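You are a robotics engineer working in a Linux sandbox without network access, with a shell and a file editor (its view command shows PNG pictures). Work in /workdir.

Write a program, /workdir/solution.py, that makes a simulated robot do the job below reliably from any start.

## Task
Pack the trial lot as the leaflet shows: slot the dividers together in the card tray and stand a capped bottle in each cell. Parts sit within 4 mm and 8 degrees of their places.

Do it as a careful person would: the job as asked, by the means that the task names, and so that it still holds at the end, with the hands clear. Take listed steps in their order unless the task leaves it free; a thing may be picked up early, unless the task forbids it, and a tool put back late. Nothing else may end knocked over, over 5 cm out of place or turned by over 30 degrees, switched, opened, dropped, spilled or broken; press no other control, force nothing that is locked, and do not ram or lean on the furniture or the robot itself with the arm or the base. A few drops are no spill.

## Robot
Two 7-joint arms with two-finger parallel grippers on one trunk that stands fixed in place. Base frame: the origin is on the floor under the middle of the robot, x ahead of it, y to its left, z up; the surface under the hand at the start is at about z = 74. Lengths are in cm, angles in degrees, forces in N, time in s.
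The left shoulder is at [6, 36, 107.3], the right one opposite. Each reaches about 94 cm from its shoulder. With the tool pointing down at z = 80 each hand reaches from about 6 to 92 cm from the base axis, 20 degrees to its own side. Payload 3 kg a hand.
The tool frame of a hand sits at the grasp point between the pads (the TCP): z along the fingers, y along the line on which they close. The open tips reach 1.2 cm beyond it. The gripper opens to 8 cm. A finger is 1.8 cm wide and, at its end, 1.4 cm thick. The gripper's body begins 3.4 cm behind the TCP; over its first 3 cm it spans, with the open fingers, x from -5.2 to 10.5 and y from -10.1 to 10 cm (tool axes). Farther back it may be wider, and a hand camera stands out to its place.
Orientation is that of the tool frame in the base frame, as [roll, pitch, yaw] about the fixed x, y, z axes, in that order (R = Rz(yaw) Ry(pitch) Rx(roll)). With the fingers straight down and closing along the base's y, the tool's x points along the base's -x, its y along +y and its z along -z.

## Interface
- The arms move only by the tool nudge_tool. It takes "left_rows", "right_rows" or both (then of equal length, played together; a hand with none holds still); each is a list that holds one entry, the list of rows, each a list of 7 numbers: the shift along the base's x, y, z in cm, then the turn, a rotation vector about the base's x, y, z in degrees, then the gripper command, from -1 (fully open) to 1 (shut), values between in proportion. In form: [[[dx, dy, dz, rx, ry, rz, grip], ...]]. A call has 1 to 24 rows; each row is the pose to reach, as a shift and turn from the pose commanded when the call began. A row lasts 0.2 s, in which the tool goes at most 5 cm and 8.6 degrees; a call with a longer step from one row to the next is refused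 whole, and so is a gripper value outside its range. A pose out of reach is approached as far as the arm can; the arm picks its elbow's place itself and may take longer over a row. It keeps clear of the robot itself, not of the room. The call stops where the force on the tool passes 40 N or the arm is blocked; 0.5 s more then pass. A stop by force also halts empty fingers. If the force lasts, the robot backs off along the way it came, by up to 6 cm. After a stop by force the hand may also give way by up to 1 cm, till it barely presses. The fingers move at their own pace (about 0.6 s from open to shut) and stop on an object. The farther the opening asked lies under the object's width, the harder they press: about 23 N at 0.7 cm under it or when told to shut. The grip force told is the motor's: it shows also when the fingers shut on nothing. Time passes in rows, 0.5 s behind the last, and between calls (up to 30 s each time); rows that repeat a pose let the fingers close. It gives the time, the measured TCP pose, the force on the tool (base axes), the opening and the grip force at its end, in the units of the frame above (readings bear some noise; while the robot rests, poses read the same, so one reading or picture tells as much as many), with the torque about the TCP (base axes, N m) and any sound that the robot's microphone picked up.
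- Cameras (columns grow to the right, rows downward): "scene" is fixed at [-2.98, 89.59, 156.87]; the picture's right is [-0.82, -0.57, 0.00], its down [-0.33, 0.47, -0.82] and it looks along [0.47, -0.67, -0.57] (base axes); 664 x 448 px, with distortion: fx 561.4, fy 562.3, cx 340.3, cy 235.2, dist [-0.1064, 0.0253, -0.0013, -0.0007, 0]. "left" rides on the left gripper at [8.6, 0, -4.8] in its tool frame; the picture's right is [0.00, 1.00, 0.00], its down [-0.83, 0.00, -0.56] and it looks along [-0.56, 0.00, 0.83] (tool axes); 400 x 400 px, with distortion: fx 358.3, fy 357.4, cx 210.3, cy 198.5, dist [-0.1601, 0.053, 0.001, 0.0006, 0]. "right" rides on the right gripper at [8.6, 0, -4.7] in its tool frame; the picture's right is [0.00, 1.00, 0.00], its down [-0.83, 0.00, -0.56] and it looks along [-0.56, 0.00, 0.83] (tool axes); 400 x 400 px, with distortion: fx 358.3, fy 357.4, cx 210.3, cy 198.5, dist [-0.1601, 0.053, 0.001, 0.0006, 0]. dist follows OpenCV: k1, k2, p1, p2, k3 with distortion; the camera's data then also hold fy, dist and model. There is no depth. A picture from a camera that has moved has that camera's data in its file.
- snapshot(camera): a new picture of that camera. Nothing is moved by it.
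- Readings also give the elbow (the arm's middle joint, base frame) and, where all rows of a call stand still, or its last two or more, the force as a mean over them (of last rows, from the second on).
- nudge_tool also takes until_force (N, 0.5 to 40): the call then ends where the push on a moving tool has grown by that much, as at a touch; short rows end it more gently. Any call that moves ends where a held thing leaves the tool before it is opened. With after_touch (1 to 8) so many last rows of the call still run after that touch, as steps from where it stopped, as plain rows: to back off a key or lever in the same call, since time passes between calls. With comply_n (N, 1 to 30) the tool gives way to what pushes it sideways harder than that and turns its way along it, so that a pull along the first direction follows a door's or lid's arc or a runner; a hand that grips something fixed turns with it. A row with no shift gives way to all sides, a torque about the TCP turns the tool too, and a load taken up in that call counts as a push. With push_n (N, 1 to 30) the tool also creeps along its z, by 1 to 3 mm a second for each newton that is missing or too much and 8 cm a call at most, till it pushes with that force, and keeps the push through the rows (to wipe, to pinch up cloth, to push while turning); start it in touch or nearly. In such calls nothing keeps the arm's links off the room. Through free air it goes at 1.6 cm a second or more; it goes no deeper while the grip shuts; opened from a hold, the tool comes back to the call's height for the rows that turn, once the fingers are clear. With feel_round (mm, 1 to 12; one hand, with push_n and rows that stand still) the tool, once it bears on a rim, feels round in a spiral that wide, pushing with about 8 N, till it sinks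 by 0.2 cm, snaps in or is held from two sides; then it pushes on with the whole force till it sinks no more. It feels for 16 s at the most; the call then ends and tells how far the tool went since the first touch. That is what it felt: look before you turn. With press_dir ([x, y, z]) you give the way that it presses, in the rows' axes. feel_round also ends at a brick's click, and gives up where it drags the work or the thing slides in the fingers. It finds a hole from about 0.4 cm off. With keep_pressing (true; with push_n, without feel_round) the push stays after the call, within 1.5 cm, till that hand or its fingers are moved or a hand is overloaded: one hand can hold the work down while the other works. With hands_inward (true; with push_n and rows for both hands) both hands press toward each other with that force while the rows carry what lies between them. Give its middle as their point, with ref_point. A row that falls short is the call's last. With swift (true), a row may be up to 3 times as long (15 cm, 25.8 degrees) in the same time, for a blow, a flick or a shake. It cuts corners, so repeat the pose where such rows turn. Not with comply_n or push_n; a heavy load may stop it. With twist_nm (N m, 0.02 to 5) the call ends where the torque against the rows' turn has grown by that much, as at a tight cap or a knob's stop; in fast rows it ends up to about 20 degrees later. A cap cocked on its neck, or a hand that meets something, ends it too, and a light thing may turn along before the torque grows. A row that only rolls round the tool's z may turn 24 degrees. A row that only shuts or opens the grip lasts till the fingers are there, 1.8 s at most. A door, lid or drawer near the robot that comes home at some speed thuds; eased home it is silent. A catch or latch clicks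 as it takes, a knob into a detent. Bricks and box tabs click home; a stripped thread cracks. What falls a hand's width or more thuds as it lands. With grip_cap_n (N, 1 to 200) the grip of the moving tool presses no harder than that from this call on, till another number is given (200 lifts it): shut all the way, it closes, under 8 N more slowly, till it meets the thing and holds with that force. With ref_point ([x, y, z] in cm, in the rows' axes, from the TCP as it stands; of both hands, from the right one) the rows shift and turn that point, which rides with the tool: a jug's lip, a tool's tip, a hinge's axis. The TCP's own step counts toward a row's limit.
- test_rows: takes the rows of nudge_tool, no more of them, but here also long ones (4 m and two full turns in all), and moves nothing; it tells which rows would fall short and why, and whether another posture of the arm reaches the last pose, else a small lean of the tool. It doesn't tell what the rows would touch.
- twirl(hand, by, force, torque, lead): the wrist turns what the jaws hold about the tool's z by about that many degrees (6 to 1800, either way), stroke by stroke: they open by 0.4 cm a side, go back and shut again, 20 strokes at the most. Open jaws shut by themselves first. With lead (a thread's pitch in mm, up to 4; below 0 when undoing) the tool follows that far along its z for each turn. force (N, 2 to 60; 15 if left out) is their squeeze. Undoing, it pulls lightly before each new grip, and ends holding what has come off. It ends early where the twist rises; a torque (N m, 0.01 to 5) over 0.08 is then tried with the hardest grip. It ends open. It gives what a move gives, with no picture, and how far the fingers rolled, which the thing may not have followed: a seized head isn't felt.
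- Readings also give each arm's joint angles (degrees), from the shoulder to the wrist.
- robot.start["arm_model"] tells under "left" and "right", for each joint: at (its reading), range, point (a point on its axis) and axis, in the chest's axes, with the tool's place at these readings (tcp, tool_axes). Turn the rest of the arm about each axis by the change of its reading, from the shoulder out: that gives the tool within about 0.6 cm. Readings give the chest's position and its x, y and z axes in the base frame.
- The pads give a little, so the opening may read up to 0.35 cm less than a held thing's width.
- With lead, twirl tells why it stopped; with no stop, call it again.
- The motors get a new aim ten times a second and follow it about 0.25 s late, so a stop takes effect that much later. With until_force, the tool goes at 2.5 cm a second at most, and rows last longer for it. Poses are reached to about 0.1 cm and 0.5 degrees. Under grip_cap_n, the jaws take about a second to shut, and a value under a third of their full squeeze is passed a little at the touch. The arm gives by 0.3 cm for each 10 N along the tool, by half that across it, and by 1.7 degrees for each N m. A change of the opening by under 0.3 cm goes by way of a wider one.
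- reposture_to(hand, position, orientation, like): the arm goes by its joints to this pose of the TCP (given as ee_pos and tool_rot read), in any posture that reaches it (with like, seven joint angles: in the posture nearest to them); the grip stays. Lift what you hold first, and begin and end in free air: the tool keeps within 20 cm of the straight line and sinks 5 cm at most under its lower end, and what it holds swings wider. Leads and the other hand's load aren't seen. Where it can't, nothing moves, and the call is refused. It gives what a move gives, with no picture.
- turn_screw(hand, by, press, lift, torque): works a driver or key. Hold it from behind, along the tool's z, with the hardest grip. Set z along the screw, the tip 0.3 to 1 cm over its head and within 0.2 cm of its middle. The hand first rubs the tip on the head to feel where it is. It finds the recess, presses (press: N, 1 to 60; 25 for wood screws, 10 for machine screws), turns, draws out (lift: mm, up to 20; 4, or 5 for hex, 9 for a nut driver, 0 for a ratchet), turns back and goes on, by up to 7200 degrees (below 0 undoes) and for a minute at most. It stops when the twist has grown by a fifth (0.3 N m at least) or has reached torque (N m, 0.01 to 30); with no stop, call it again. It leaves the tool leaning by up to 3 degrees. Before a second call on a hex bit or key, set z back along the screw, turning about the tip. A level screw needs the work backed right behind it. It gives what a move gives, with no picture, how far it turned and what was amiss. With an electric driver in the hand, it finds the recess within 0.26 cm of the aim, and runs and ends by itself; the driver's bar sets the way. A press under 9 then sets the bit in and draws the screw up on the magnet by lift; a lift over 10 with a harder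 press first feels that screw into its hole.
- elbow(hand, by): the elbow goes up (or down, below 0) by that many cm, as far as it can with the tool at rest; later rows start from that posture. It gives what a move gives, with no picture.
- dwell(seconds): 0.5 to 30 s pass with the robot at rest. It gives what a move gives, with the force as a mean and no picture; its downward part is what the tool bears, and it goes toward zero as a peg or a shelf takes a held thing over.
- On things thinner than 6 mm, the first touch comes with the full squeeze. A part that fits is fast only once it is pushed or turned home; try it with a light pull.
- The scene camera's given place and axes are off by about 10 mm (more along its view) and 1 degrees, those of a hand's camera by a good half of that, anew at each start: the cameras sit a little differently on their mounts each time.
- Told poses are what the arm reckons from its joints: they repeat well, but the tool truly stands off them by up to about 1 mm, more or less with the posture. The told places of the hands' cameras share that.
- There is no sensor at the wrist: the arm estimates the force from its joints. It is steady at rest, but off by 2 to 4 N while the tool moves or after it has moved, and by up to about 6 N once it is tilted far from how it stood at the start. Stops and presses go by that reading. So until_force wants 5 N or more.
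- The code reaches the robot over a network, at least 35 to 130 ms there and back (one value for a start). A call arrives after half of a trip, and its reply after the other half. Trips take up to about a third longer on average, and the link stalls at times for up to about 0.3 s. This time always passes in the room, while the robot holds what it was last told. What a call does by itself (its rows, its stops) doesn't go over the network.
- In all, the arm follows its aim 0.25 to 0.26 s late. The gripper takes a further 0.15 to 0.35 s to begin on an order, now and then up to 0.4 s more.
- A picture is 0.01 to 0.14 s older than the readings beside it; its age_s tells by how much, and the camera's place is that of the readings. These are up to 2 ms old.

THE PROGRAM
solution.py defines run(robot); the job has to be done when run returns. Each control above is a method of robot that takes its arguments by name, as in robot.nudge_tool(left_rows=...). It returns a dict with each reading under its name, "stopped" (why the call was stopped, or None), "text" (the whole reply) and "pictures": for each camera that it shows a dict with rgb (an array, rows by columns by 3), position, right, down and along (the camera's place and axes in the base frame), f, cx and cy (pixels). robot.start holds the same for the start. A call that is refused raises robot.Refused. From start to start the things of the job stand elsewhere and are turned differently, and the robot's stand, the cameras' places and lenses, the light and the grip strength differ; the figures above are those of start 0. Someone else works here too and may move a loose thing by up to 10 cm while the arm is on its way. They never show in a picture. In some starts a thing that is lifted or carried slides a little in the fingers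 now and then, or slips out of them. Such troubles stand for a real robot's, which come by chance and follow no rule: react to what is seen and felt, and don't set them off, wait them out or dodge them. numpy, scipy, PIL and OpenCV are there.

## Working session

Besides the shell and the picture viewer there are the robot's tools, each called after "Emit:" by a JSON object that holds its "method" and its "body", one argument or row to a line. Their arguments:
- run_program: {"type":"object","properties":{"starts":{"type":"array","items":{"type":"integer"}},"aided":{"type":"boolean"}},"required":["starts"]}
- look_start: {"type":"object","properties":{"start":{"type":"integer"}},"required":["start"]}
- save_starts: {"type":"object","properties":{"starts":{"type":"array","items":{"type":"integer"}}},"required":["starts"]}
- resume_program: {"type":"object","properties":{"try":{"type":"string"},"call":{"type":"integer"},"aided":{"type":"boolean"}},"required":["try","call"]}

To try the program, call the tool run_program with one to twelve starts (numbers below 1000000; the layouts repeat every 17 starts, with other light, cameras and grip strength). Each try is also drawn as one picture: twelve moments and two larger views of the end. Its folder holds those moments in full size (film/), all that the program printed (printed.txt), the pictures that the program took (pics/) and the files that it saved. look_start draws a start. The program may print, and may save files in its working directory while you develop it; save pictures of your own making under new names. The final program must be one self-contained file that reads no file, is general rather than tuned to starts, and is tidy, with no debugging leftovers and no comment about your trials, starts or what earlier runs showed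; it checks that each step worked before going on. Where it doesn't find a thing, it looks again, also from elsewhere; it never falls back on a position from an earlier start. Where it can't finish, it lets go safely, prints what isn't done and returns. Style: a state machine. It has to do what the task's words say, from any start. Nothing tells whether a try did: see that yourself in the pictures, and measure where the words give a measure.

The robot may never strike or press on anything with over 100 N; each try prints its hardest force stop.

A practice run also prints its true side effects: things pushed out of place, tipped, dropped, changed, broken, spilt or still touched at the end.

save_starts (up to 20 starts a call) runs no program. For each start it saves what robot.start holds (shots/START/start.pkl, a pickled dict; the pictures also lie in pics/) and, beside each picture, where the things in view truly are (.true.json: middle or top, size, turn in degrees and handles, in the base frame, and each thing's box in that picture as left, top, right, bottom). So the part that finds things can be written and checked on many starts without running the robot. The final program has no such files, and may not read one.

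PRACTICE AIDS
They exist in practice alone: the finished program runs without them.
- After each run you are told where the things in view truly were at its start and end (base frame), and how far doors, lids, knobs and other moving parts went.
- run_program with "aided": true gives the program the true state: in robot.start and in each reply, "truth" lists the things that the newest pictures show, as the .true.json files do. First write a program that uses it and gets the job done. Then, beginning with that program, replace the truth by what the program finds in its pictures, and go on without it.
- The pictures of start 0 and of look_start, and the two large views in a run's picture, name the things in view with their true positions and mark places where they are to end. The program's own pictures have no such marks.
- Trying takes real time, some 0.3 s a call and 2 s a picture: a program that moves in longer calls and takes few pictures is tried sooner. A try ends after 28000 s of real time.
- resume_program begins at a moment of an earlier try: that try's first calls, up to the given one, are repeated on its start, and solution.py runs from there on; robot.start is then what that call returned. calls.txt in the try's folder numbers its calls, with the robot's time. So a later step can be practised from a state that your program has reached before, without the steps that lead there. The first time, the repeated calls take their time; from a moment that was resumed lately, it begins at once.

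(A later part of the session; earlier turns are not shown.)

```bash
            note('  refused', hand.name, pick.round(0), place.round(0), bool(there), bool(onward))  #DEV
            refused.append(mark)
            if len(refused) > 40:
                break
        return None


def in_hand(aim, part):
    """The pose that a part takes in the tool frame when the fingers close on it: midway between them, and square."""
    pose = tool_pose(aim).inverse() * part.pose
    return posed(pose.place * (1, 0, 1), 0, lean_towards(pose.axes[:, 2], 0))


# ---------------------------------------------------------------- the state machine

class Job:
    """Each state is a method that does one step, checks it, and returns the next state."""

    def __init__(self, robot):
        self.robot, self.bench = robot, Bench(robot)
        self.views, self.heaps = [], []
        self.transfer = None
        self.surveys = self.searches = self.setbacks = self.transfers = 0
        self.trouble = None

    def run(self):
        state = self.survey
        while state:
            note('STATE', state.__name__)  #DEV
            try:
                state = state()
            except Lost:
                state = self.setback(self.find_lost, "a part keeps slipping from the fingers")
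            except (Blocked, self.robot.Refused):
                note_exception()  #DEV
                state = self.setback(self.back_off, "the arm keeps being blocked")

    def setback(self, state, trouble):
        self.setbacks += 1
        note('SETBACK', state.__name__, trouble)  #DEV
        return state if self.setbacks <= 25 else self.give_up(trouble)

    def give_up(self, trouble):
        self.trouble = self.trouble or trouble
        return self.finish

    def overview(self):
        """Views of the whole table from high above; each call takes them from somewhat different places."""
        views, shift = [], (0, 5, -4)[self.surveys % 3]
        self.surveys += 1
        stations = [(45, 48, 20), (45, 27, 20), (45, 7, 20), (66, 7, -4), (66, 27, -4), (66, 48, -4)]
        for hand in self.bench.hands:
            aims = [np.array([x + shift, hand.side * (y + shift), 111, 0, tilt], float) for x, y, tilt in stations]
            views += self.bench.look_from(hand, aims)
        return views

    # ---- getting to know the table

    def survey(self):
        bench = self.bench
        for hand in bench.hands:
            hand.move(raised(hand.aim, ALOFT), hand.rest)
        self.views += self.overview()
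        for hand in bench.hands:
            hand.camera.balance([view for view in self.views if view.camera is hand.camera])
        bench.leaflet = find_leaflet(self.views, margin=3.0)
        self.heaps = card_heaps(self.views, 3)
        note('leaflet', len(bench.leaflet), bench.leaflet[[0, -1]].round(1).tolist() if len(bench.leaflet) else None, 'heaps', [h[:2].tolist() for h in self.heaps])  #DEV
        if not len(bench.leaflet) and self.surveys < 2:
            return self.survey
        return self.calibrate

    def calibrate(self):
        """Finds the tray with each hand's camera, and from several views of it the error of that camera's mount."""
        bench = self.bench
        for hand in bench.hands[::-1]:
            places = [bench.tray.place] if bench.tray else sorted(self.heaps[:2], key=lambda heap: abs(heap[1])) + self.heaps[2:]
            if not any(self.calibrate_on(hand, place) for place in places):
                return self.survey if self.surveys < 3 else self.give_up("the tray was not found")
        bench.seats = leaflet_seats(bench.tray)
        bench.footholds.append(bench.tray.place)
        return self.find_parts

    def calibrate_on(self, hand, place):
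        bench, camera, outline = self.bench, hand.camera, card_outline(TRAY_EDGES)
        camera.mount = np.zeros(6)
        views = bench.look_at(hand, np.r_[place[:2], RIM], 33, 1)
        guesses = [search(view, TRAY_EDGES[::2], CARD, place, 8, RIM + rise, np.arange(0, 180, 2))[0]
                   for view in views for rise in np.arange(-3.6, 3.7, 1.2)]
        score, pose = max(guesses, key=lambda guess: guess[0], default=(0, None))
        note('tray guess', hand.name, round(score, 2), pose and pose.place.round(1))  #DEV
        if score < 0.55:
            return False
        eye = views[0].eye
        tray = posed(views[0].at_height(views[0].project([pose.place]), RIM)[0], pose.yaw)
        camera.mount[:3] = (tray.place - pose.place) @ eye.axes
        tray = fit(views, outline, tray, (1, 1, 0, 0, 0, 2), (8, 6, 4, 3), camera).pose
        facing = hand.facing(tray.place)
        around = [bench.viewpoint(hand, tray.place, 26, facing + turn * hand.side) for turn in range(100, -181, -10)]
        around = [aim for aim in around if aim is not None]
        aims = [bench.viewpoint(hand, tray.place + side * heading(facing + 90), 28, facing) for side in (-9, 9)]
        aims += [around[k] for k in sorted({round(share * (len(around) - 1)) for share in np.linspace(0, 1, 4)}) if around]
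        for view in bench.look_from(hand, aims):
            views.append(view)
            tray = fit(views, outline, tray, (1, 1, 0, 0, 0, 2), (14, 10, 7, 5, 3), camera).pose
        result = fit(views + [view for view in self.views if view.camera is camera], outline, tray, (1, 1, 0, 0, 0, 2), (4, 3, 2, 2), camera)
        note('calibrated', hand.name, len(views), round(result.share, 2), camera.mount[:3].round(2), np.degrees(camera.mount[3:]).round(2), true_error('tray', result.pose))  #DEV
        if len(views) < 4 or not result.good(0.6, 500):
            return False
        bench.tray = result.pose
        self.views += views
        return True

    def find_parts(self):
        bench = self.bench
        leaflet = find_leaflet(self.views, margin=1.0)
        bench.leaflet = leaflet if len(leaflet) else bench.leaflet
        places = [heap for heap in card_heaps(self.views, 4) if not bench.over_tray(heap)]
        if not bench.stand and not any(bench.find_dividers(place) for place in places[:2]):
            if self.surveys >= 3:
                return self.give_up("the dividers were not found")
            self.views = self.overview()
            return self.find_parts
        bench.watch_bottles(self.views)
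        note('leaflet', len(bench.leaflet), bench.leaflet[[0, -1]].round(1).tolist() if len(bench.leaflet) else None, 'bottles', len(bench.loose(BOTTLE)), [(p.pose.place[:2].round(0).tolist(), round(p.pose.lean)) for p in bench.loose(BOTTLE)])  #DEV
        if len(bench.loose(BOTTLE)) < 12 and self.surveys < 2:
            self.views += self.overview()
            return self.find_parts
        self.views = []
        if STOP_AFTER_SURVEY: return None  #DEV
        return self.draw_tray_near

    def draw_tray_near(self):
        """Where some seat is out of both hands' reach, pinches a wall and slides the tray the least way that helps."""
        bench = self.bench

        def out_of_reach(tray):
            return any(not any(any(bench.seat_holds(hand, seat, tray).values()) for hand in bench.hands) for seat in bench.seats)

        if not out_of_reach(bench.tray):
            return self.choose
        others = KDTree(np.vstack([part.pose(part.kind.skin) for part in bench.parts])[:, :2])
        for distance, turn in itertools.product((2.5, 3.5, 4.5, 6, 8), (0, 20, -20, 40, -40)):
            shift = -distance * heading(turn)
            goal = Pose(bench.tray.place + shift, bench.tray.axes)
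            if others.query(goal(TRAY_SKIN)[:, :2])[0].min() > 0.8 and not out_of_reach(Pose(goal.place - shift / distance / 2, goal.axes)):
                break
        else:
            return self.choose
        hand, wall = bench.nearest_hand(bench.tray.place), DIVIDERS["short"]
        walls = [bench.tray * posed((x, y, 0), yaw) for x, y, yaw in ((10.7, 0, 90), (-10.7, 0, 90), (0, 7.9, 0), (0, -7.9, 0))]
        part = Part(wall, min(walls, key=lambda pose: pose.place @ -shift))
        obstacles = np.vstack([bench.leaflet] + [other.pose(other.kind.skin) for other in bench.parts])
        holds = bench.holds(hand, part, part.yaws(0), SLANTS, 3.0, np.vstack([obstacles, obstacles - shift / 2, obstacles - shift]))
        note('shift', shift.round(1), {slant: len(found) for slant, found in holds.items()})  #DEV
        for _, aim in sorted(((cost + 2 * abs(slant), aim) for slant in holds for cost, aim in holds[slant]), key=lambda hold: hold[0])[:1]:
            bench.make_room_for(hand)
            hand.open(3.0)
            bench.travel(hand, backed(aim, 10))
            if bench.fit_tray([hand.look()]) and hand.feel_to(aim, step=0.8) < 0.5:
                hand.shut(0.5)
                hand.least_opening = None
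                hand.feel_to(shifted(aim, shift), force=20)
                hand.open(3.0)
            hand.move(raised(hand.aim, CARRY))
            bench.tray = goal
        return self.choose if bench.find_tray() else self.give_up("the tray was lost from sight")

    # ---- moving one part

    def choose(self):
        """Plans the next transfer: into the first empty seat if that can be done, else one that helps towards it."""
        bench = self.bench
        seat = next((seat for seat in bench.seats if not seat.filled), None)
        if seat is None:
            return self.inspect
        if self.transfers > 45:
            return self.give_up("too many tries were needed")
        bottles = bench.loose(BOTTLE)
        in_the_way = [part for part in bottles if bench.over_tray(part.pose.place) and not part.upright]
        self.transfer = None if in_the_way else bench.first_workable(bench.ways_to_seat(seat))
        if seat.kind is BOTTLE:
            for part in in_the_way or sorted(bottles, key=lambda part: not part.upright):
                self.transfer = self.transfer or bench.first_workable(bench.ways_aside(part, seat))
        if self.transfer:
            t = self.transfer; note('PLAN', bench.seats.index(seat), t.hand.name, t.part.kind.name, 'seat' if t.seat else 'aside', t.slant, t.pick.round(1), t.place().round(1))  #DEV
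        return self.approach if self.transfer else self.search_again

    def approach(self):
        """Looks at the part from above and again from close by, so that it is known to be still."""
        bench, transfer = self.bench, self.transfer
        hand, part = transfer.hand, transfer.part
        hand.open(part.kind.opening)
        bench.travel(hand, backed(transfer.pick, 10))
        for distance, tolerance in ((4.0, 1.5), (None, 0.35)):
            pose = self.sight(part, hand.look())
            if pose is None or np.linalg.norm(pose(part.kind.grip) - part.pose(part.kind.grip)) > tolerance:
                note('  moved', distance, pose and pose.place.round(2), part.pose.place.round(2))  #DEV
                hand.move(backed(transfer.pick, 10))
                return self.setback(self.find_moved, "a part is not where it was seen")
            note('  sight', (pose.place - part.pose.place).round(2), round(pose.lean, 1), true_error(part.kind.name, pose))  #DEV
            if distance:
                part.pose = pose
                yaw = min(part.yaws(transfer.pick[3]), key=lambda yaw: abs(wrapped(yaw - transfer.pick[3])))
                transfer.pick = hand.aim_at(pose(part.kind.grip), yaw, transfer.pick[4])
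                hand.move(backed(transfer.pick, distance), step=2.0)
        if clearance(transfer.pick, part.kind.opening, bench.obstacles(but=part)) < 0.05:
            hand.move(backed(transfer.pick, 10))
            return self.setback(self.choose, "there is no room for the fingers")
        return self.grasp

    def sight(self, part, view):
        """The part's pose as the view shows it, or None."""
        if part.kind is not BOTTLE:
            result = fit([view], card_outline(DIVIDER_EDGES[part.kind.name]), part.pose, (0.04, 0.2, 0, 0, 0, 0.5), (8, 5, 3, 2, 2))
            return result.pose if result.good(0.55, 20) else None
        self.bench.parts.remove(part)
        twins = [other for other in self.bench.watch_bottles([view]) if np.linalg.norm(other.pose.place - part.pose.place) < 2]
        self.bench.parts = [other for other in self.bench.parts if other not in twins] + [part]
        sigma = (0.5, 0.5, 0.08, 1.5, 1.5, 0) if part.upright else (0.08, 0.5, 0.5, 4, 1, 0)
        return fit_bottle([view], twins[0].pose if twins and part.upright == twins[0].upright else part.pose, sigma)

    def grasp(self):
        bench, transfer = self.bench, self.transfer
        hand, part = transfer.hand, transfer.part
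        self.transfers += 1
        if hand.feel_to(transfer.pick, force=8.0, step=0.5) > 0.45 or not hand.shut(part.kind.width):
            note('  no grip', hand.opening, (hand.aim - transfer.pick).round(2))  #DEV
            hand.open(part.kind.opening)
            hand.move(backed(hand.aim, 10), step=2.0)
            return self.setback(self.find_moved, "a part cannot be gripped")
        note('  gripped', hand.opening, (hand.aim - transfer.pick).round(2))  #DEV
        transfer.held = in_hand(hand.aim, part)
        bench.parts.remove(part)
        hand.move(raised(hand.aim, part.pose.place[2] + 15 if bench.over_tray(part.pose.place) else CARRY), step=1.5)
        if part.kind is BOTTLE:
            self.check_hold(hand.look(), (0.2, 0.08, 0.5, 0, 1.5, 0))
        return self.carry

    def check_hold(self, view, sigma):
        """Measures how the bottle sits in the fingers: it may lean, or have slid."""
        transfer, tool = self.transfer, self.transfer.hand.pose
        fits = [fit([view], bottle_outline(), tool * transfer.held * Pose(-slide * UP), sigma, (12, 8, 5, 3, 2, 2)) for slide in (0, 0.7)]
        best = max(fits, key=lambda result: result.share)
        d = transfer.held.inverse() * tool.inverse() * best.pose; note('  hold', [round(f.share, 2) for f in fits], d.place.round(2), round(d.lean, 1), true_error('bottle', best.pose))  #DEV
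        if best.good(0.6, 30):
            transfer.held = tool.inverse() * best.pose

    def carry(self):
        """Brings the part over its goal, and there measures the tray again."""
        bench, transfer = self.bench, self.transfer
        hand, kind = transfer.hand, transfer.part.kind
        bench.travel(hand, raised(transfer.place(), CARRY), Part(kind, transfer.held), step=3.0)
        if transfer.seat:
            view = hand.look()
            if kind is BOTTLE:
                self.check_hold(view, (0.02, 0, 0.5, 0, 0.2, 0))
            if not bench.fit_tray([view], Part(kind, hand.pose * transfer.held)):
                return self.setback(self.put_back, "the tray is not where it was seen")
            transfer.goal = bench.tray * transfer.seat.pose
        return self.lower

    def lower(self):
        """Lowers the part by touch. Where it stands on an edge, it is lifted and tried again a little aside."""
        transfer = self.transfer
        hand = transfer.hand
        place = shifted(transfer.place(), transfer.goal.axes[:, :2] @ ENTRY_SHIFTS[transfer.tries])
        hand.move(shifted(place, (8.0 if transfer.seat else 6.5) * UP), step=2.0)
        note('  entry', (hand.aim - place).round(2), true_error(transfer.part.kind.name, hand.pose * transfer.held))  #DEV
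        short = hand.feel_to(shifted(place, -0.15 * UP))
        if transfer.seat and 0.4 < short < 5:
            short = hand.feel_to(shifted(place, -0.15 * UP), force=14.0, step=0.3)
        note('  lowered', round(short, 2), (hand.aim - place).round(2))  #DEV
        if short < 2.0:
            return self.release
        hand.move(raised(hand.aim, CARRY), step=1.5)
        transfer.tries += 1
        if transfer.seat and transfer.tries < len(ENTRY_SHIFTS):
            return self.carry
        return self.setback(self.put_back, "a part does not go into its place")

    def release(self):
        bench, transfer = self.bench, self.transfer
        hand, part = transfer.hand, transfer.part
        part.pose = Pose(np.r_[(hand.pose * transfer.held).place[:2], transfer.goal.place[2]], transfer.goal.axes)
        hand.open(part.kind.width + 1.2 if transfer.seat else part.kind.opening)
        hand.move(backed(hand.aim, 3), raised(backed(hand.aim, 10), CARRY), step=2.5)
        bench.parts.append(part)
        return self.check_seat if transfer.seat else self.choose

    def check_seat(self):
        """Sees that the part sits in its seat. One that doesn't counts as loose, and is picked up again."""
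        bench, transfer = self.bench, self.transfer
        hand, part, seat = transfer.hand, transfer.part, transfer.seat
        views = [hand.look()]
        if part.kind is not BOTTLE:
            across = heading(hand.aim[3] + 90)
            aside = [shifted(hand.aim, side * across) for side in sorted((-7, 7), key=lambda side: side * across @ heading(hand.facing(hand.aim)))]
            views += itertools.islice(bench.look_from(hand, aside), 1)
        if not bench.fit_tray(views):
            bench.find_tray()
        pose = self.sitting(seat, views) or self.sitting(seat, bench.look_at(hand, (bench.tray * seat.pose).place, 24, 2))
        if pose and self.well_seated(seat, pose):
            seat.filled = True
            bench.parts.remove(part)
            return self.choose
        if pose:
            part.pose = pose
            return self.setback(self.choose, "a part does not sit right")
        bench.parts.remove(part)
        return self.setback(self.find_lost, "a part is not in its seat")

    def sitting(self, seat, views):
        """The pose of the part that the views show in or just above a seat, or None."""
        bench, fits = self.bench, []
        caps = [part.pose(CAP * (1.1, 1.1, 1.0)) for part in bench.filled() if part.kind is BOTTLE and seat.kind is not BOTTLE]
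        for rise in (0, 0.8, 1.6):
            start = bench.tray * seat.pose * Pose(rise * UP)
            if seat.kind is BOTTLE:
                fits.append(fit(views, bottle_outline(with_body=False), start, (0.2, 0.2, 0.4, 0, 0, 0)))
            else:
                fits.append(fit(views, card_outline(DIVIDER_EDGES[seat.kind.name], caps), start, (0.1, 0.2, 0.4, 0, 1, 1)))
        best = max(fits, key=lambda result: result.share)
        d = (bench.tray * seat.pose).inverse() * best.pose; note('  sitting', [round(f.share, 2) for f in fits], round(best.count), d.place.round(2), round(d.lean, 1), round(d.yaw, 1), true_seat(seat))  #DEV
        white = seat.kind is not BOTTLE or bottle_colours(views, best.pose)[0] > 0.7
        return best.pose if best.good(0.5, 20) and white else None

    def well_seated(self, seat, pose):
        error = (self.bench.tray * seat.pose).inverse() * pose
        return np.hypot(*error.place[:2]) < 0.4 and error.place[2] < 0.3 and error.lean < 2

    # ---- setbacks

    def put_back(self):
        """Sets the held part down where it was picked up, and looks for the tray."""
        transfer = self.transfer
        if transfer.goal is not transfer.part.pose:
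            transfer.seat, transfer.tries, transfer.goal = None, 0, transfer.part.pose
            transfer.turn = transfer.pick[3] - transfer.goal.yaw
            state = self.carry()
            if state == self.lower and self.lower() == self.release:
                self.release()
                return self.choose if self.bench.find_tray() else self.give_up("the tray was lost from sight")
        return self.give_up("a part could be neither seated nor put back")

    def back_off(self):
        """After a blocked move: goes up, and takes up the work again from what is known."""
        for hand in self.bench.hands:
            if hand.aim[2] < CARRY:
                hand.move(raised(hand.aim, CARRY), step=1.5)
        if any(hand.holding for hand in self.bench.hands):
            return self.put_back
        if not self.bench.seats:
            return self.survey
        return self.choose if self.bench.stand else self.find_parts

    def find_moved(self):
        """Looks from higher up for a part that was not where it had been seen."""
        bench, hand, part = self.bench, self.transfer.hand, self.transfer.part
        self.robot.dwell(seconds=1.0)
        views = bench.look_at(hand, part.pose.place, 36, 1)
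        if part.kind is BOTTLE:
            bench.parts.remove(part)
            bench.watch_bottles(views, on_tray=bench.over_tray(part.pose.place))
            return self.choose
        return self.search_again

    def find_lost(self):
        """Lets a dropped part come to rest, and looks for it round the place where it fell."""
        bench, hand = self.bench, self.transfer.hand
        place = np.r_[hand.aim[:2], TABLE + 4]
        hand.open(8.0)
        hand.move(raised(hand.aim, CARRY))
        self.robot.dwell(seconds=3.0)
        views = bench.look_at(hand, place, 38, 2)
        bench.watch_bottles(views)
        if bench.over_tray(place, 12):
            self.check_tray()
        return self.choose

    def check_tray(self):
        """Looks at the whole tray: where it stands, which seats are filled, and whether a bottle lies on it."""
        bench = self.bench
        views = bench.look_at(bench.nearest_hand(bench.tray.place), bench.tray.place, 30, 2)
        if not bench.fit_tray(views):
            bench.find_tray()
        bench.watch_bottles(views, on_tray=True)
        for seat in bench.seats:
            if seat.kind is BOTTLE and not seat.filled:
                pose = self.sitting(seat, views)
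                seat.filled = bool(pose) and self.well_seated(seat, pose)
        return views

    def search_again(self):
        """No part can be brought to the next seat: looks over the whole table once more."""
        self.searches += 1
        if self.searches > 3:
            return self.give_up("no part for the next seat was found within reach")
        self.check_tray()
        self.bench.watch_bottles(self.overview())
        return self.choose

    # ---- the end

    def inspect(self):
        bench = self.bench
        views = bench.look_at(bench.nearest_hand(bench.tray.place), bench.tray.place, 30, 2)
        bench.fit_tray(views)
        for seat in bench.seats:
            if seat.kind is BOTTLE:
                pose = self.sitting(seat, views)
                if not (pose and self.well_seated(seat, pose)):
                    seat.filled = False
                    bench.parts += [Part(BOTTLE, pose)] if pose else []
        if all(seat.filled for seat in bench.seats):
            return self.finish
        return self.setback(self.choose, "a bottle does not sit right")

    def finish(self):
        """Sets down whatever is still held, clears the hands away, and tells what is not done."""
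        for hand in self.bench.hands:
            for step in (self.let_go, self.bench.park):
                try:
                    step(hand)
                except (Lost, Blocked, self.robot.Refused):
                    continue
        missing = [seat.kind.name for seat in self.bench.seats if not seat.filled]
        if self.trouble:
            print(f"Not done, as {self.trouble}. Still to be packed: {', '.join(missing) or 'everything'}.")
        else:
            print("The five dividers and twelve bottles are in the tray.")

    def let_go(self, hand):
        if hand.holding:
            hand.feel_to(shifted(hand.aim, (TABLE + 2 - hand.aim[2]) * UP))
            hand.open(self.transfer.part.kind.opening)


def run(robot):
    Job(robot).run()
EOF
cat > devhead.py <<'EOF'
import pickle, time, traceback, os
STOP_AFTER_SURVEY = False
_LOG = open('log.txt', 'w'); _S = dict(truth=None, clock=0, n=0, t0=time.time(), state='')
def note(*a):
    if a[0] == 'STATE': _S['state'] = a[1]
    _LOG.write(f"{_S['clock']:6.1f} " + ' '.join(map(str, a)) + '\n'); _LOG.flush()
def note_exception(): note(traceback.format_exc()[-700:])
def note_reading(hand):
    r = hand.reading
    extra = [l[:140] for l in r['text'].split('\n') if l and not l.startswith(('left_', 'right_', 'chest', 'clock', 'left joints', 'right joints', 'truth'))]
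    if extra: note('    TEXT', hand.name, hand.aim.round(1), r[hand.name + '_wrist_force'], hand.opening, extra)
def note_view(view): note('    pic', _S['n'])
def _near(name, place):
    c = [t for t in _S['truth'] or [] if name in t['name']]
    return min(c, key=lambda t: np.linalg.norm(np.array(t['centre']) - place)) if c else None
def true_error(name, pose):
    place = pose(np.array([0, 0, {'tray': -3.15, 'bottle': 0}.get(name, -2.9)]))
    t = _near(name, place)
    if t is None: return ''
    return f"<err {(place - t['centre']).round(2)} " + (f"tilt {t['tilt']}>" if name == 'bottle' else f"{(pose.yaw - t['yaw'] + 90) % 180 - 90:.1f}>")
def true_seat(seat):
    t = _near('tray', np.zeros(3))
    if t is None: return ''
    out = []
    for yaw in (t['yaw'], t['yaw'] + 180):
        g = posed(np.array(t['centre']) + [0, 0, 3.15], yaw) * seat.pose
        c = g([0, 0, 0 if seat.kind.name == 'bottle' else -2.9]); b = _near(seat.kind.name, c)
        if b: out.append((abs(wrapped(yaw - _S['job'].bench.tray.yaw)), f"<true {(b['centre'] - c).round(2)} tilt {b['tilt']}>"))
    return min(out)[1] if out else ''
class Recorder:
    def __init__(s, robot):
        s.r = robot; s.Refused = robot.Refused; s.start = robot.start; s.last = robot.start; s.tape = open('tape.pkl', 'wb')
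        _S['truth'] = robot.start.get('truth'); pickle.dump(dict(robot.start), s.tape)
    def __getattr__(s, name):
        def call(**kw):
            try: r = getattr(s.r, name)(**kw)
            except s.Refused as e:
                pickle.dump((name, kw, 'Refused: ' + str(e)), s.tape); note('    REFUSED', name, str(e)[:200]); raise
            pickle.dump((name, kw, dict(r)), s.tape); s.tape.flush()
            if r.get('truth'): _S['truth'] = r['truth']
            if 'clock' in r: _S['clock'] = r['clock']
            if name == 'snapshot': _S['n'] += 1
            if name == 'test_rows' and 'every row' not in r['text']: note('    test_rows', r['text'][:260].replace('\n', ' '))
            return r
        return call
EOF
cat > build.py <<'EOF'
import sys,re
mode=sys.argv[1]; v=open('vis.py').read(); j=open('job.py').read().split('\n',1)[1]
if mode=='final':
    s='\n'.join(l for l in (v+j).split('\n') if not l.rstrip().endswith('#DEV'))
else:
    head=open('devhead.py').read()
    s=v+'\n'+head+j.replace("    Job(robot).run()","    job = _S['job'] = Job(Recorder(robot))\n    try: job.run()\n    except Exception: note_exception(); raise\n    finally: note('END real', round(time.time()-_S['t0']), 'cpu', round(time.process_time()), 'setbacks', job.setbacks, 'trouble', job.trouble)")
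    for extra in sys.argv[2:]: s+='\n'+(open(extra).read() if extra.endswith('.py') else extra)+'\n'
open('solution.py','w').write(s); compile(s,'solution.py','exec'); print(len(s.split('\n')),'lines')
EOF
python3 build.py dev "STOP_AFTER_SURVEY = True"; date
```

```text
1423 lines
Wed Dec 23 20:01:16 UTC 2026
```

```bash
cd /workdir && ls && wc -l vis.py job.py devhead.py build.py solution.py && cat vis.py
```

```text
aided1.py
aided2.py
base.py
build.py
data
dev.py
devhead.py
job.py
mont.py
pics
pk.py
runs
shots
solution.py
start0
summ1.py
t_amb.py
t_bot.py
t_bot2.py
t_cal.py
t_cal2.py
t_coarse.py
t_col.py
t_div.py
t_find.py
t_held.py
t_leaf.py
tmp
vis.py
   470 vis.py
   902 job.py
    45 devhead.py
     9 build.py
  1422 solution.py
  2848 total
"""Packs the trial lot: two long and three short dividers go into the card tray, then a capped bottle into each cell.

Things are found with the hand cameras by fitting their known shapes to edges in the pictures. Lengths are in cm and
angles in degrees. An aim of a hand is (x, y, z, yaw, tilt): the line on which its fingers close always stays level.
"""
import functools
import itertools
import math

import cv2
import numpy as np
from scipy.optimize import linear_sum_assignment
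from scipy.spatial import Delaunay, KDTree
from scipy.spatial.transform import Rotation

TABLE = 74.0            # height of the table top
RIM = 80.55             # height of the tray's rim, and of the dividers in their stand
CARRY = 93.5            # height of the TCP at which a held thing clears the tray and the bottles
ALOFT = 104.0           # height of the TCP at which the hand clears the leaflet too
CARD, BLUE = 0, 1       # the two channels in which edges are sought
UP = np.array([0.0, 0.0, 1.0])


# ---------------------------------------------------------------- geometry

class Pose:
    """Place and axes of a rigid thing. Calling it takes points from its own frame to the outer one."""

    def __init__(self, place, axes=np.eye(3)):
        self.place, self.axes = np.array(place, float), axes

    def __call__(self, points):
        return np.asarray(points, float) @ self.axes.T + self.place

    def __mul__(self, other):
        return Pose(self(other.place), self.axes @ other.axes)

    def inverse(self):
        return Pose(-self.place @ self.axes, self.axes.T)

    def moved(self, twist):
        return self * Pose(twist[:3], cv2.Rodrigues(twist[3:])[0])

    @property
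    def yaw(self):
        return bearing(self.axes[:, 1]) - 90

    @property
    def lean(self):
        return math.degrees(math.acos(np.clip(self.axes[2, 2], -1, 1)))


def posed(place, yaw=0.0, lean=0.0):
    """The pose whose z axis leans by so much towards the direction yaw."""
    c, s, cl, sl = (f(math.radians(angle)) for angle in (yaw, lean) for f in (math.cos, math.sin))
    return Pose(place, np.array([[c * cl, -s, c * sl], [s * cl, c, s * sl], [-sl, 0, cl]]))


def tool_pose(aim):
    return posed(aim[:3], aim[3], aim[4] + 180)


def heading(yaw):
    return np.array([math.cos(math.radians(yaw)), math.sin(math.radians(yaw)), 0.0])


def bearing(vector):
    return math.degrees(math.atan2(vector[1], vector[0]))


def lean_towards(axis, yaw):
    return math.degrees(math.atan2(axis @ heading(yaw), axis[2]))


def wrapped(angle):
    return (angle + 180) % 360 - 180


def apart(a, b):
    """Distance as seen from above."""
    return math.hypot(a[0] - b[0], a[1] - b[1])


def box(low, high):
    return np.array(list(itertools.product(*zip(low, high))), float)


def lathe(profile):
    """Rings of points round the z axis, one for each (radius, height)."""
    return np.array([radius * heading(angle) + height * UP for radius, height in profile for angle in range(0, 360, 10)])


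def strip(start, end, width=0.3, ends=True):
    """Edge samples (point, direction, outward normal) round a level strip: the upper face of a card on edge."""
    start, end = np.array([*start, 0.0]), np.array([*end, 0.0])
    length = np.linalg.norm(end - start)
    along = (end - start) / length
    side = np.cross(UP, along)
    line = np.linspace(start + 0.3 * along, end - 0.3 * along, round(length / 0.4))
    samples = [[point + s * side * width / 2, along, s * side] for s in (1, -1) for point in line]
    if ends:
        samples += [[point + s * side, side, k * along] for point, k in ((start, -1), (end, 1)) for s in (-0.03, 0, 0.03)]
    return np.array(samples)


def placed(samples, pose):
    return np.concatenate([pose(samples[:, :1]), samples[:, 1:] @ pose.axes.T], axis=1)


# ---------------------------------------------------------------- the shapes of the parts
# The tray and the dividers have their origin in the middle of their top, with x along their length;
# a bottle has it in its middle, with z towards the cap.

TRAY_EDGES = np.vstack([strip((-10.8, s * 7.9), (10.8, s * 7.9), 0.3, False) for s in (1, -1)]
                       + [strip((s * 10.7, a), (s * 10.7, b), 0.7, False) for s in (1, -1)
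                          for a, b in ((-7.7, -3.1), (-2.1, 2.1), (3.1, 7.7))])
TRAY_SOLID = box((-11.1, -8.1, -6.4), (11.1, 8.1, 0))
DIVIDER_EDGES = {"long": np.vstack([strip((a, 0), (b, 0)) for a, b in ((-10.7, -5.75), (-4.75, -0.5), (0.5, 4.75), (5.75, 10.7))]),
                 "short": strip((-7.65, 0), (7.65, 0))}
STAND = [(kind, Pose((0, 3.6 * k, 0))) for k, kind in enumerate(["short"] * 3 + ["long"] * 2, -2)]
STAND_EDGES = np.vstack([placed(DIVIDER_EDGES[kind], pose) for kind, pose in STAND])
STAND_SOLID = box((-6, -9, -6.6), (6, 9, -4))
BODY = lathe([(1.92, -4.4), (2.31, -3.9), (2.31, 1.43), (1.53, 2.5)])
CAP = lathe([(2.05, 3.13), (2.05, 4.4)])
CAP_EDGES = np.array([[2.05 * out, np.cross(UP, out), out] for out in lathe([(1.0, 0.0)])])
BODY_CORE = lathe([(1.6, height) for height in (-3.6, -2.0, -0.4, 1.0)])[::4]
CAP_CORE = lathe([(1.3, 3.6), (0.6, 4.2)])[::4]
LEAFLET_WIDTH, LEAFLET_HEIGHT, LEAFLET_SLOPE = 42.0, 26.5, 0.364


# ---------------------------------------------------------------- pictures

class Camera:
    """What is learnt about a hand camera: the error of its mount and the colour in which it sees the table."""

    def __init__(self):
        self.mount = np.zeros(6)
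        self.white = np.full(3, 145.0)

    def balance(self, views):
        grid = level_grid((62, 0), 45, 1.5, TABLE)[15:-15]
        colours = np.vstack([sample(view.rgb, view.project(grid))[view.shows(grid)] for view in views])
        self.white = np.median(colours[colours[:, 2] >= np.percentile(colours[:, 2], 45)], axis=0)


class View:
    """One picture of a hand camera."""

    def __init__(self, picture, camera, tool, opening):
        self.rgb, self.camera = np.ascontiguousarray(picture["rgb"], np.uint8), camera
        axes = np.array([picture["right"], picture["down"], picture["along"]], float).T
        self.told = Pose(picture["position"], Rotation.from_matrix(axes).as_matrix())
        self.focal = np.array([picture["f"], picture.get("fy", picture["f"])], float)
        self.centre = np.array([picture["cx"], picture["cy"]], float)
        self.dist = np.array(picture.get("dist", [0] * 5), float)
        self.fingers = [tool(box((-1.1, s * (opening / 2 - 0.4), -3.0), (1.1, s * (opening / 2 + 2.6), 1.4))) for s in (1, -1)]

    @property
    def eye(self):
        return self.told.moved(self.camera.mount)

    def colours(self):
        """The picture, scaled so that the table top is (1, 1, 1)."""
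        return cv2.GaussianBlur(self.rgb.astype(np.float32), (0, 0), 0.7) / self.camera.white.astype(np.float32)

    def channels(self):
        return np.dstack([self.colours[..., 0] - 0.6 * self.colours[..., 2], self.colours[..., 2]])

    def project(self, points):
        local = self.eye.inverse()(points)
        depth = np.maximum(local[..., 2], np.hypot(local[..., 0], local[..., 1]) / 4 + 1e-6)
        x, y = local[..., 0] / depth, local[..., 1] / depth
        k1, k2, p1, p2, k3 = self.dist
        r = np.minimum(x * x + y * y, 1.2)
        scale = 1 + r * (k1 + r * (k2 + r * k3))
        bent = [x * scale + 2 * p1 * x * y + p2 * (r + 2 * x * x), y * scale + p1 * (r + 2 * y * y) + 2 * p2 * x * y]
        return np.stack(bent, axis=-1) * self.focal + self.centre

    def rays(self, pixels):
        flat = ((np.asarray(pixels, float) - self.centre) / self.focal).reshape(-1, 1, 2)
        rays = np.insert(cv2.undistortPoints(flat, np.eye(3), self.dist)[:, 0], 2, 1.0, axis=1) @ self.eye.axes.T
        return rays / np.linalg.norm(rays, axis=1, keepdims=True)

    def at_height(self, pixels, height):
        """Where the rays of these pixels pass that height, 80 cm away at the most."""
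        rays, eye = self.rays(pixels), self.eye.place
        return eye + rays * np.minimum((height - eye[2]) / np.minimum(rays[:, 2:], -0.01), 80)

    def free(self, solids=()):
        """Mask of the pixels that neither the fingers nor the given convex solids cover."""
        mask = np.zeros(self.rgb.shape[:2], np.uint8)
        mask[3:-3, 3:-3] = 1
        for solid in [*self.fingers, *solids]:
            cv2.fillConvexPoly(mask, cv2.convexHull(self.project(solid).round().astype(np.int32)), 0)
        return mask

    def shows(self, points, solids=()):
        return sample(self.free(solids), self.project(points)) > 0


def sample(image, pixels):
    """The image's values at an array of pixel positions; zero outside it."""
    flat = pixels.reshape(-1, 2).astype(np.float32)
    padded = np.pad(flat, ((0, 64 - len(flat) % 64), (0, 0))).reshape(-1, 64, 2)
    values = cv2.remap(image, padded, None, cv2.INTER_LINEAR).reshape(-1, *image.shape[2:])
    return values[:len(flat)].reshape(*pixels.shape[:-1], *image.shape[2:])


def level_grid(centre, span, step, height):
    ticks = np.arange(-round(span / step), round(span / step) + 1) * step
    x, y = np.meshgrid(centre[0] + ticks, centre[1] + ticks, indexing="ij")
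    return np.dstack([x, y, np.full_like(x, height)])


def peaks(score, distance, count):
    """Indices of the highest values of a map that lie at least so many cells apart."""
    score, found = score.astype(np.float32), []
    for _ in range(count):
        i, j = np.unravel_index(np.argmax(score), score.shape)
        found.append((i, j))
        cv2.circle(score, (int(j), int(i)), round(distance), -1.0, -1)
    return found


# ---------------------------------------------------------------- fitting shapes to edges

def card_outline(samples, solids=()):
    """Outline of a thing made of cards on edge, whose upper faces are brighter and browner than what is round them."""
    def outline(view, pose):
        points = pose(samples[:, 0])
        pixels = view.project(points)
        along, outward = (view.project(points + 0.05 * samples[:, k] @ pose.axes.T) - pixels for k in (1, 2))
        normals = along[:, ::-1] * (1, -1) / np.maximum(np.linalg.norm(along, axis=1, keepdims=True), 1e-9)
        normals *= np.sign(np.sum(normals * outward, axis=1, keepdims=True))
        seen = view.shows(points, solids)
        return points[seen], normals[seen], CARD
    return outline


def silhouette(view, solid):
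    """Evenly spaced points round a convex solid's outline, and the outward normals in the picture."""
    pixels = view.project(solid)
    loop = cv2.convexHull(pixels.astype(np.float32), returnPoints=False)[:, 0]
    loop = np.r_[loop, loop[0]]
    sides = np.diff(pixels[loop], axis=0)
    marks = np.r_[0, np.cumsum(np.linalg.norm(sides, axis=1))]
    at = np.linspace(0, marks[-1], 60, endpoint=False)
    side = sides[np.minimum(np.searchsorted(marks, at, side="right"), len(sides)) - 1]
    points = np.stack([np.interp(at, marks, solid[loop, k]) for k in range(3)], axis=1)
    return points, side[:, ::-1] * (1, -1) / np.maximum(np.linalg.norm(side, axis=1, keepdims=True), 1e-9)


def bottle_outline(solids=(), with_body=True):
    """Outline of a bottle: its white cap is bluer than what is round it, and its amber body is less blue."""
    def outline(view, pose):
        body, cap = pose(BODY), pose(CAP)
        cap_in_front = pose.inverse()(view.eye.place)[2] > 2.0
        parts = [(cap, 1, [] if cap_in_front else [body]), (body, -1, [cap] if cap_in_front else [])]
        points, normals = [], []
        for solid, sign, cover in parts[:1 + with_body]:
            rim, outward = silhouette(view, solid)
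            seen = view.shows(rim, [*solids, *cover])
            points.append(rim[seen])
            normals.append(sign * outward[seen])
        return np.vstack(points), np.vstack(normals), BLUE
    return outline


def match_edges(view, points, normals, channel, reach):
    """Seeks the strongest near step from bright to dark along each normal.

    Gives its distance in pixels, a weight for it, and how fast the outline shifts there as the point moves."""
    offsets = np.arange(-reach - 1.5, reach + 1.6, 0.5)
    pixels = view.project(points)
    across = pixels[:, None] + offsets[:, None] * normals[:, None]
    tangents = (normals[:, ::-1] * (1, -1))[:, None]
    values = np.mean([sample(view.channels, across + k * tangents)[..., channel] for k in (-1.5, 0, 1.5)], axis=0)
    step, offsets = values[:, :-4] - values[:, 4:], offsets[3:-3]
    middle, rows = step[:, 1:-1], np.arange(len(points))
    tops = (middle >= step[:, :-2]) & (middle > step[:, 2:]) & (middle > 0)
    best = np.argmax(tops * np.minimum(middle, 0.15) * np.exp(-(offsets / reach) ** 2), axis=1)
    before, top, after = (step[rows, best + k] for k in range(3))
    shift = offsets[best] + 0.25 * np.clip((before - after) / np.minimum(before - 2 * top + after, -1e-6), -1, 1)
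    weight = tops[rows, best] * np.clip((top - 0.015) / 0.07, 0, 1)
    slope = [np.sum((view.project(points + 0.01 * axis) - pixels) * normals, axis=1) / 0.01 for axis in np.eye(3)]
    return shift, weight, np.stack(slope, axis=1)


def twist_rows(pose, points, slope):
    return np.c_[slope @ pose.axes, np.cross(points - pose.place, slope) @ pose.axes]


class Fit:
    """A fitted pose, with the share and the number of its edge samples that the pictures bear out."""

    def __init__(self, pose, share=0.0, count=0.0):
        self.pose, self.share, self.count = pose, share, count

    def good(self, share, count):
        return self.share >= share and self.count >= count


def fit(views, outline, pose, sigma, reaches=(6, 4, 3, 2, 2), camera=None):
    """Shifts and turns a shape, by about sigma along and about its own axes, till its edges lie on those in the views.

    Given a camera, it fits the error of that camera's mount as well."""
    sigma = np.r_[sigma, [0.5 if camera else 0.0] * 6] * np.tile(np.repeat([1, math.pi / 180], 3), 2)
    total = np.r_[np.zeros(6), camera.mount if camera else np.zeros(6)] / np.maximum(sigma, 1e-9)
    result = Fit(pose)
    for reach in reaches:
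        matches = []
        for view in views:
            points, normals, channel = outline(view, pose)
            if len(points):
                shift, weight, slope = match_edges(view, points, normals, channel, reach)
                rows = np.c_[twist_rows(pose, points, slope), -twist_rows(view.eye, points, slope)] * sigma
                matches.append((rows, shift, weight))
        if not matches:
            return Fit(pose)
        rows, shifts, weights = map(np.concatenate, zip(*matches))
        change = np.zeros(12)
        for scale in np.geomspace(reach, max(0.7, reach / 4), 5):
            trust = weights / (1 + ((shifts - rows @ change) / scale) ** 2) ** 2
            change = np.linalg.solve(rows.T @ (rows * trust[:, None]) + np.eye(12), rows.T @ (trust * shifts) - total)
        total += change
        pose = pose.moved((change * sigma)[:6])
        if camera:
            camera.mount = (total * sigma)[6:]
        agreed = weights * (np.abs(shifts - rows @ change) < 1.4)
        result = Fit(pose, agreed.mean(), agreed.sum())
    return result


def search(view, samples, channel, centre, radius, height, yaws=(0,), count=1, step=0.15):
    """Tries a level outline at every place round a centre and at every yaw; gives the best (score, pose) pairs."""
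    margin = round(np.linalg.norm(samples[:, 0], axis=1).max() / step) + 1
    grid = level_grid(centre, radius + margin * step, step, height)
    gx, gy = np.gradient(cv2.GaussianBlur(sample(view.channels, view.project(grid))[..., channel], (0, 0), 0.6))
    size, near = np.hypot(gx, gy) + 1e-6, np.ones((3, 3))
    strength = cv2.erode(np.uint8(view.shows(grid)), near) * np.clip(size / 0.04, 0, 1)
    facing = [cv2.dilate(strength * np.clip(-(gx * math.cos(a) + gy * math.sin(a)) / size, 0, 1) ** 6, near)
              for a in np.radians(np.arange(0, 360, 10))]
    width = len(grid) - 2 * margin
    scores = np.zeros((len(yaws), width, width), np.float32)
    for score, yaw in zip(scores, yaws):
        for point, _, outward in placed(samples, posed((0, 0, 0), yaw)):
            i, j = round(point[0] / step) + margin, round(point[1] / step) + margin
            score += facing[round(bearing(outward) / 10) % 36][i:i + width, j:j + width]
    best = scores.max(axis=0) / len(samples)
    return [(best[i, j], posed(grid[i + margin, j + margin], yaws[np.argmax(scores[:, i, j])]))
            for i, j in peaks(best, 3.0 / step, count)]


# ---------------------------------------------------------------- finding things

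def card_heaps(views, count):
    """The places on the table that the views agree are most covered with card."""
    grid = level_grid((60, 0), 70, 1.0, TABLE + 3.5)
    hits, looks = np.zeros(grid.shape[:2]), np.zeros(grid.shape[:2])
    for view in views:
        red, green, blue = np.moveaxis(sample(view.colours, view.project(grid)), -1, 0)
        seen = view.shows(grid)
        hits += seen & (red > 1.3 * blue) & (red < 1.5 * green) & (red > 0.2)
        looks += seen
    cover = cv2.GaussianBlur((hits / (looks + 0.3)) ** 2, (0, 0), 5)
    return [grid[i, j] for i, j in peaks(cover, 17, count)]


def textured_points(views):
    """Points in space, triangulated from the features that two views share."""
    sift, features, points = cv2.SIFT_create(contrastThreshold=0.02), [], []
    for view in views:
        keys, codes = sift.detectAndCompute(cv2.cvtColor(view.rgb, cv2.COLOR_RGB2GRAY), view.free())
        if len(keys) > 5:
            features.append((view.eye.place, view.rays([key.pt for key in keys]), codes))
    for (a, rays_a, codes_a), (b, rays_b, codes_b) in itertools.combinations(features, 2):
        if 8 < np.linalg.norm(a - b) < 45:
            for best, second in cv2.BFMatcher().knnMatch(codes_a, codes_b, k=2):
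                if best.distance < 0.8 * second.distance:
                    ray_a, ray_b = rays_a[best.queryIdx], rays_b[best.trainIdx]
                    s, t = np.linalg.lstsq(np.c_[ray_a, -ray_b], b - a, rcond=None)[0]
                    if min(s, t) > 10 and np.linalg.norm(a + s * ray_a - b - t * ray_b) < 1.5:
                        points.append((a + s * ray_a + b + t * ray_b) / 2)
    return np.reshape(points, (-1, 3))


def find_leaflet(views, margin):
    """Points that cover the leaflet's leaning board, a margin in front of it; none if it isn't seen."""
    points = textured_points(views) - TABLE * UP
    points = points[(points[:, 2] > 2) & (points[:, 2] < LEAFLET_HEIGHT)]
    above_the_parts = points[:, 2] > 10
    best = (12, None, None)
    for yaw in range(-40, 41):
        depth = points @ (heading(yaw) - LEAFLET_SLOPE * UP)
        together = np.abs(depth[:, None] - depth) < 0.7
        for votes, inside in zip(together @ (0.2 + above_the_parts), together):
            if votes > best[0]:
                best = (votes, yaw, inside)
    _, yaw, inside = best
    if yaw is None:
        return np.zeros((0, 3))
    frame = posed(TABLE * UP, yaw)
    x, y, z = (points[inside] @ frame.axes).T
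    foot = np.median(x - LEAFLET_SLOPE * z) - margin
    right, left = np.percentile(y[np.abs(y - np.median(y)) < LEAFLET_WIDTH * 0.7], (2, 98))
    return frame([(foot + LEAFLET_SLOPE * height, side, height) for height in np.arange(0, LEAFLET_HEIGHT + 1, 1.5)
                  for side in np.arange(min(right, left - LEAFLET_WIDTH), max(left, right + LEAFLET_WIDTH), 1.5)])


def amber(colours):
    red, green, blue = np.moveaxis(colours, -1, 0)
    return ((blue < 0.27) & (green < 0.68 * red + 0.025) | (green < 0.17)) & (red > 0.04)


def bottle_colours(views, pose, solids=()):
    """The shares of a bottle's cap that look white and of its body that look amber; nan for a part out of sight."""
    white, brown = [], []
    for view in views:
        cap_in_front = pose.inverse()(view.eye.place)[2] > 2.0
        points = pose(CAP_CORE)[view.shows(pose(CAP_CORE), [*solids, *([] if cap_in_front else [pose(BODY)])])]
        red, _, blue = sample(view.colours, view.project(points)).T
        white += list((blue > 0.6) & (red < 1.15 * blue))
        points = pose(BODY_CORE)[view.shows(pose(BODY_CORE), [*solids, pose(CAP * (1.1, 1.1, 1.0))])]
        brown += list(amber(sample(view.colours, view.project(points))))
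    return [np.mean(part) if len(part) >= 8 else math.nan for part in (white, brown)]


def fit_bottle(views, pose, sigma):
    """The pose of a bottle near the given one, or None where the views show no bottle there."""
    views = [view for view in views if view.shows(pose(CAP_CORE)).mean() > 0.3]
    result = fit(views, bottle_outline(), pose, sigma, (9, 6, 4, 3, 2, 2))
    white, brown = bottle_colours(views, result.pose)
    return result.pose if result.good(0.45, 25) and white > 0.7 and brown > 0.55 else None


def standing_bottles(views, taken):
    """Poses of the upright bottles on the table that the views show, other than those near the poses taken."""
    found = []
    for view in views:
        corners = view.at_height(box((0, 0), np.subtract(view.rgb.shape[1::-1], (0, 30))), TABLE + 8.8)
        centre, radius = (corners.min(axis=0) + corners.max(axis=0)) / 2, min(40, np.ptp(corners, axis=0).max() / 2)
        for score, top in search(view, CAP_EDGES, BLUE, centre, radius, TABLE + 8.8, count=24, step=0.2):
            pose = Pose(top.place - 4.4 * UP)
            if score > 0.45 and all(apart(pose.place, other.place) > 3.5 for other in [*taken, *found]):
                if bottle_colours(views, pose)[1] > 0.4:
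                    found += filter(None, [fit_bottle(views, pose, (0.5, 0.5, 0.1, 0.5, 0.5, 0))])
    return found


def fallen_bottles(views, solids, heights):
    """Poses of the bottles that lie, with their axis at one of the heights, where the solids leave amber unexplained."""
    found = []
    for view in views:
        cover = [*solids, *(pose(BODY * 1.15) for pose in found)]
        patches = cv2.morphologyEx(view.free(cover) & amber(view.colours), cv2.MORPH_OPEN, np.ones((7, 7)))
        _, _, stats, middles = cv2.connectedComponentsWithStats(patches)
        for (*_, area), middle in sorted(zip(stats[1:], middles[1:]), key=lambda patch: -patch[0][-1])[:4]:
            guesses = []
            for height in heights:
                place = view.at_height([middle], height)[0]
                if 8 < area * (np.linalg.norm(place - view.eye.place) / view.focal[0]) ** 2 < 90:
                    guesses += [posed(place + 1.1 * heading(yaw), yaw, 90) for yaw in range(0, 360, 20)]
            scores = np.nan_to_num([np.prod(bottle_colours(views, guess)) for guess in guesses])
            for k in np.argsort(-scores)[:4]:
                if scores[k] > 0.35 and all(np.linalg.norm(guesses[k].place - pose.place) > 4 for pose in found):
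                    give = 0.1 if guesses[k].place[2] < RIM else 0.5
                    found += filter(None, [fit_bottle(views, guesses[k], (give, 1, 1, 8, 10 * give, 0))])
    return found
```

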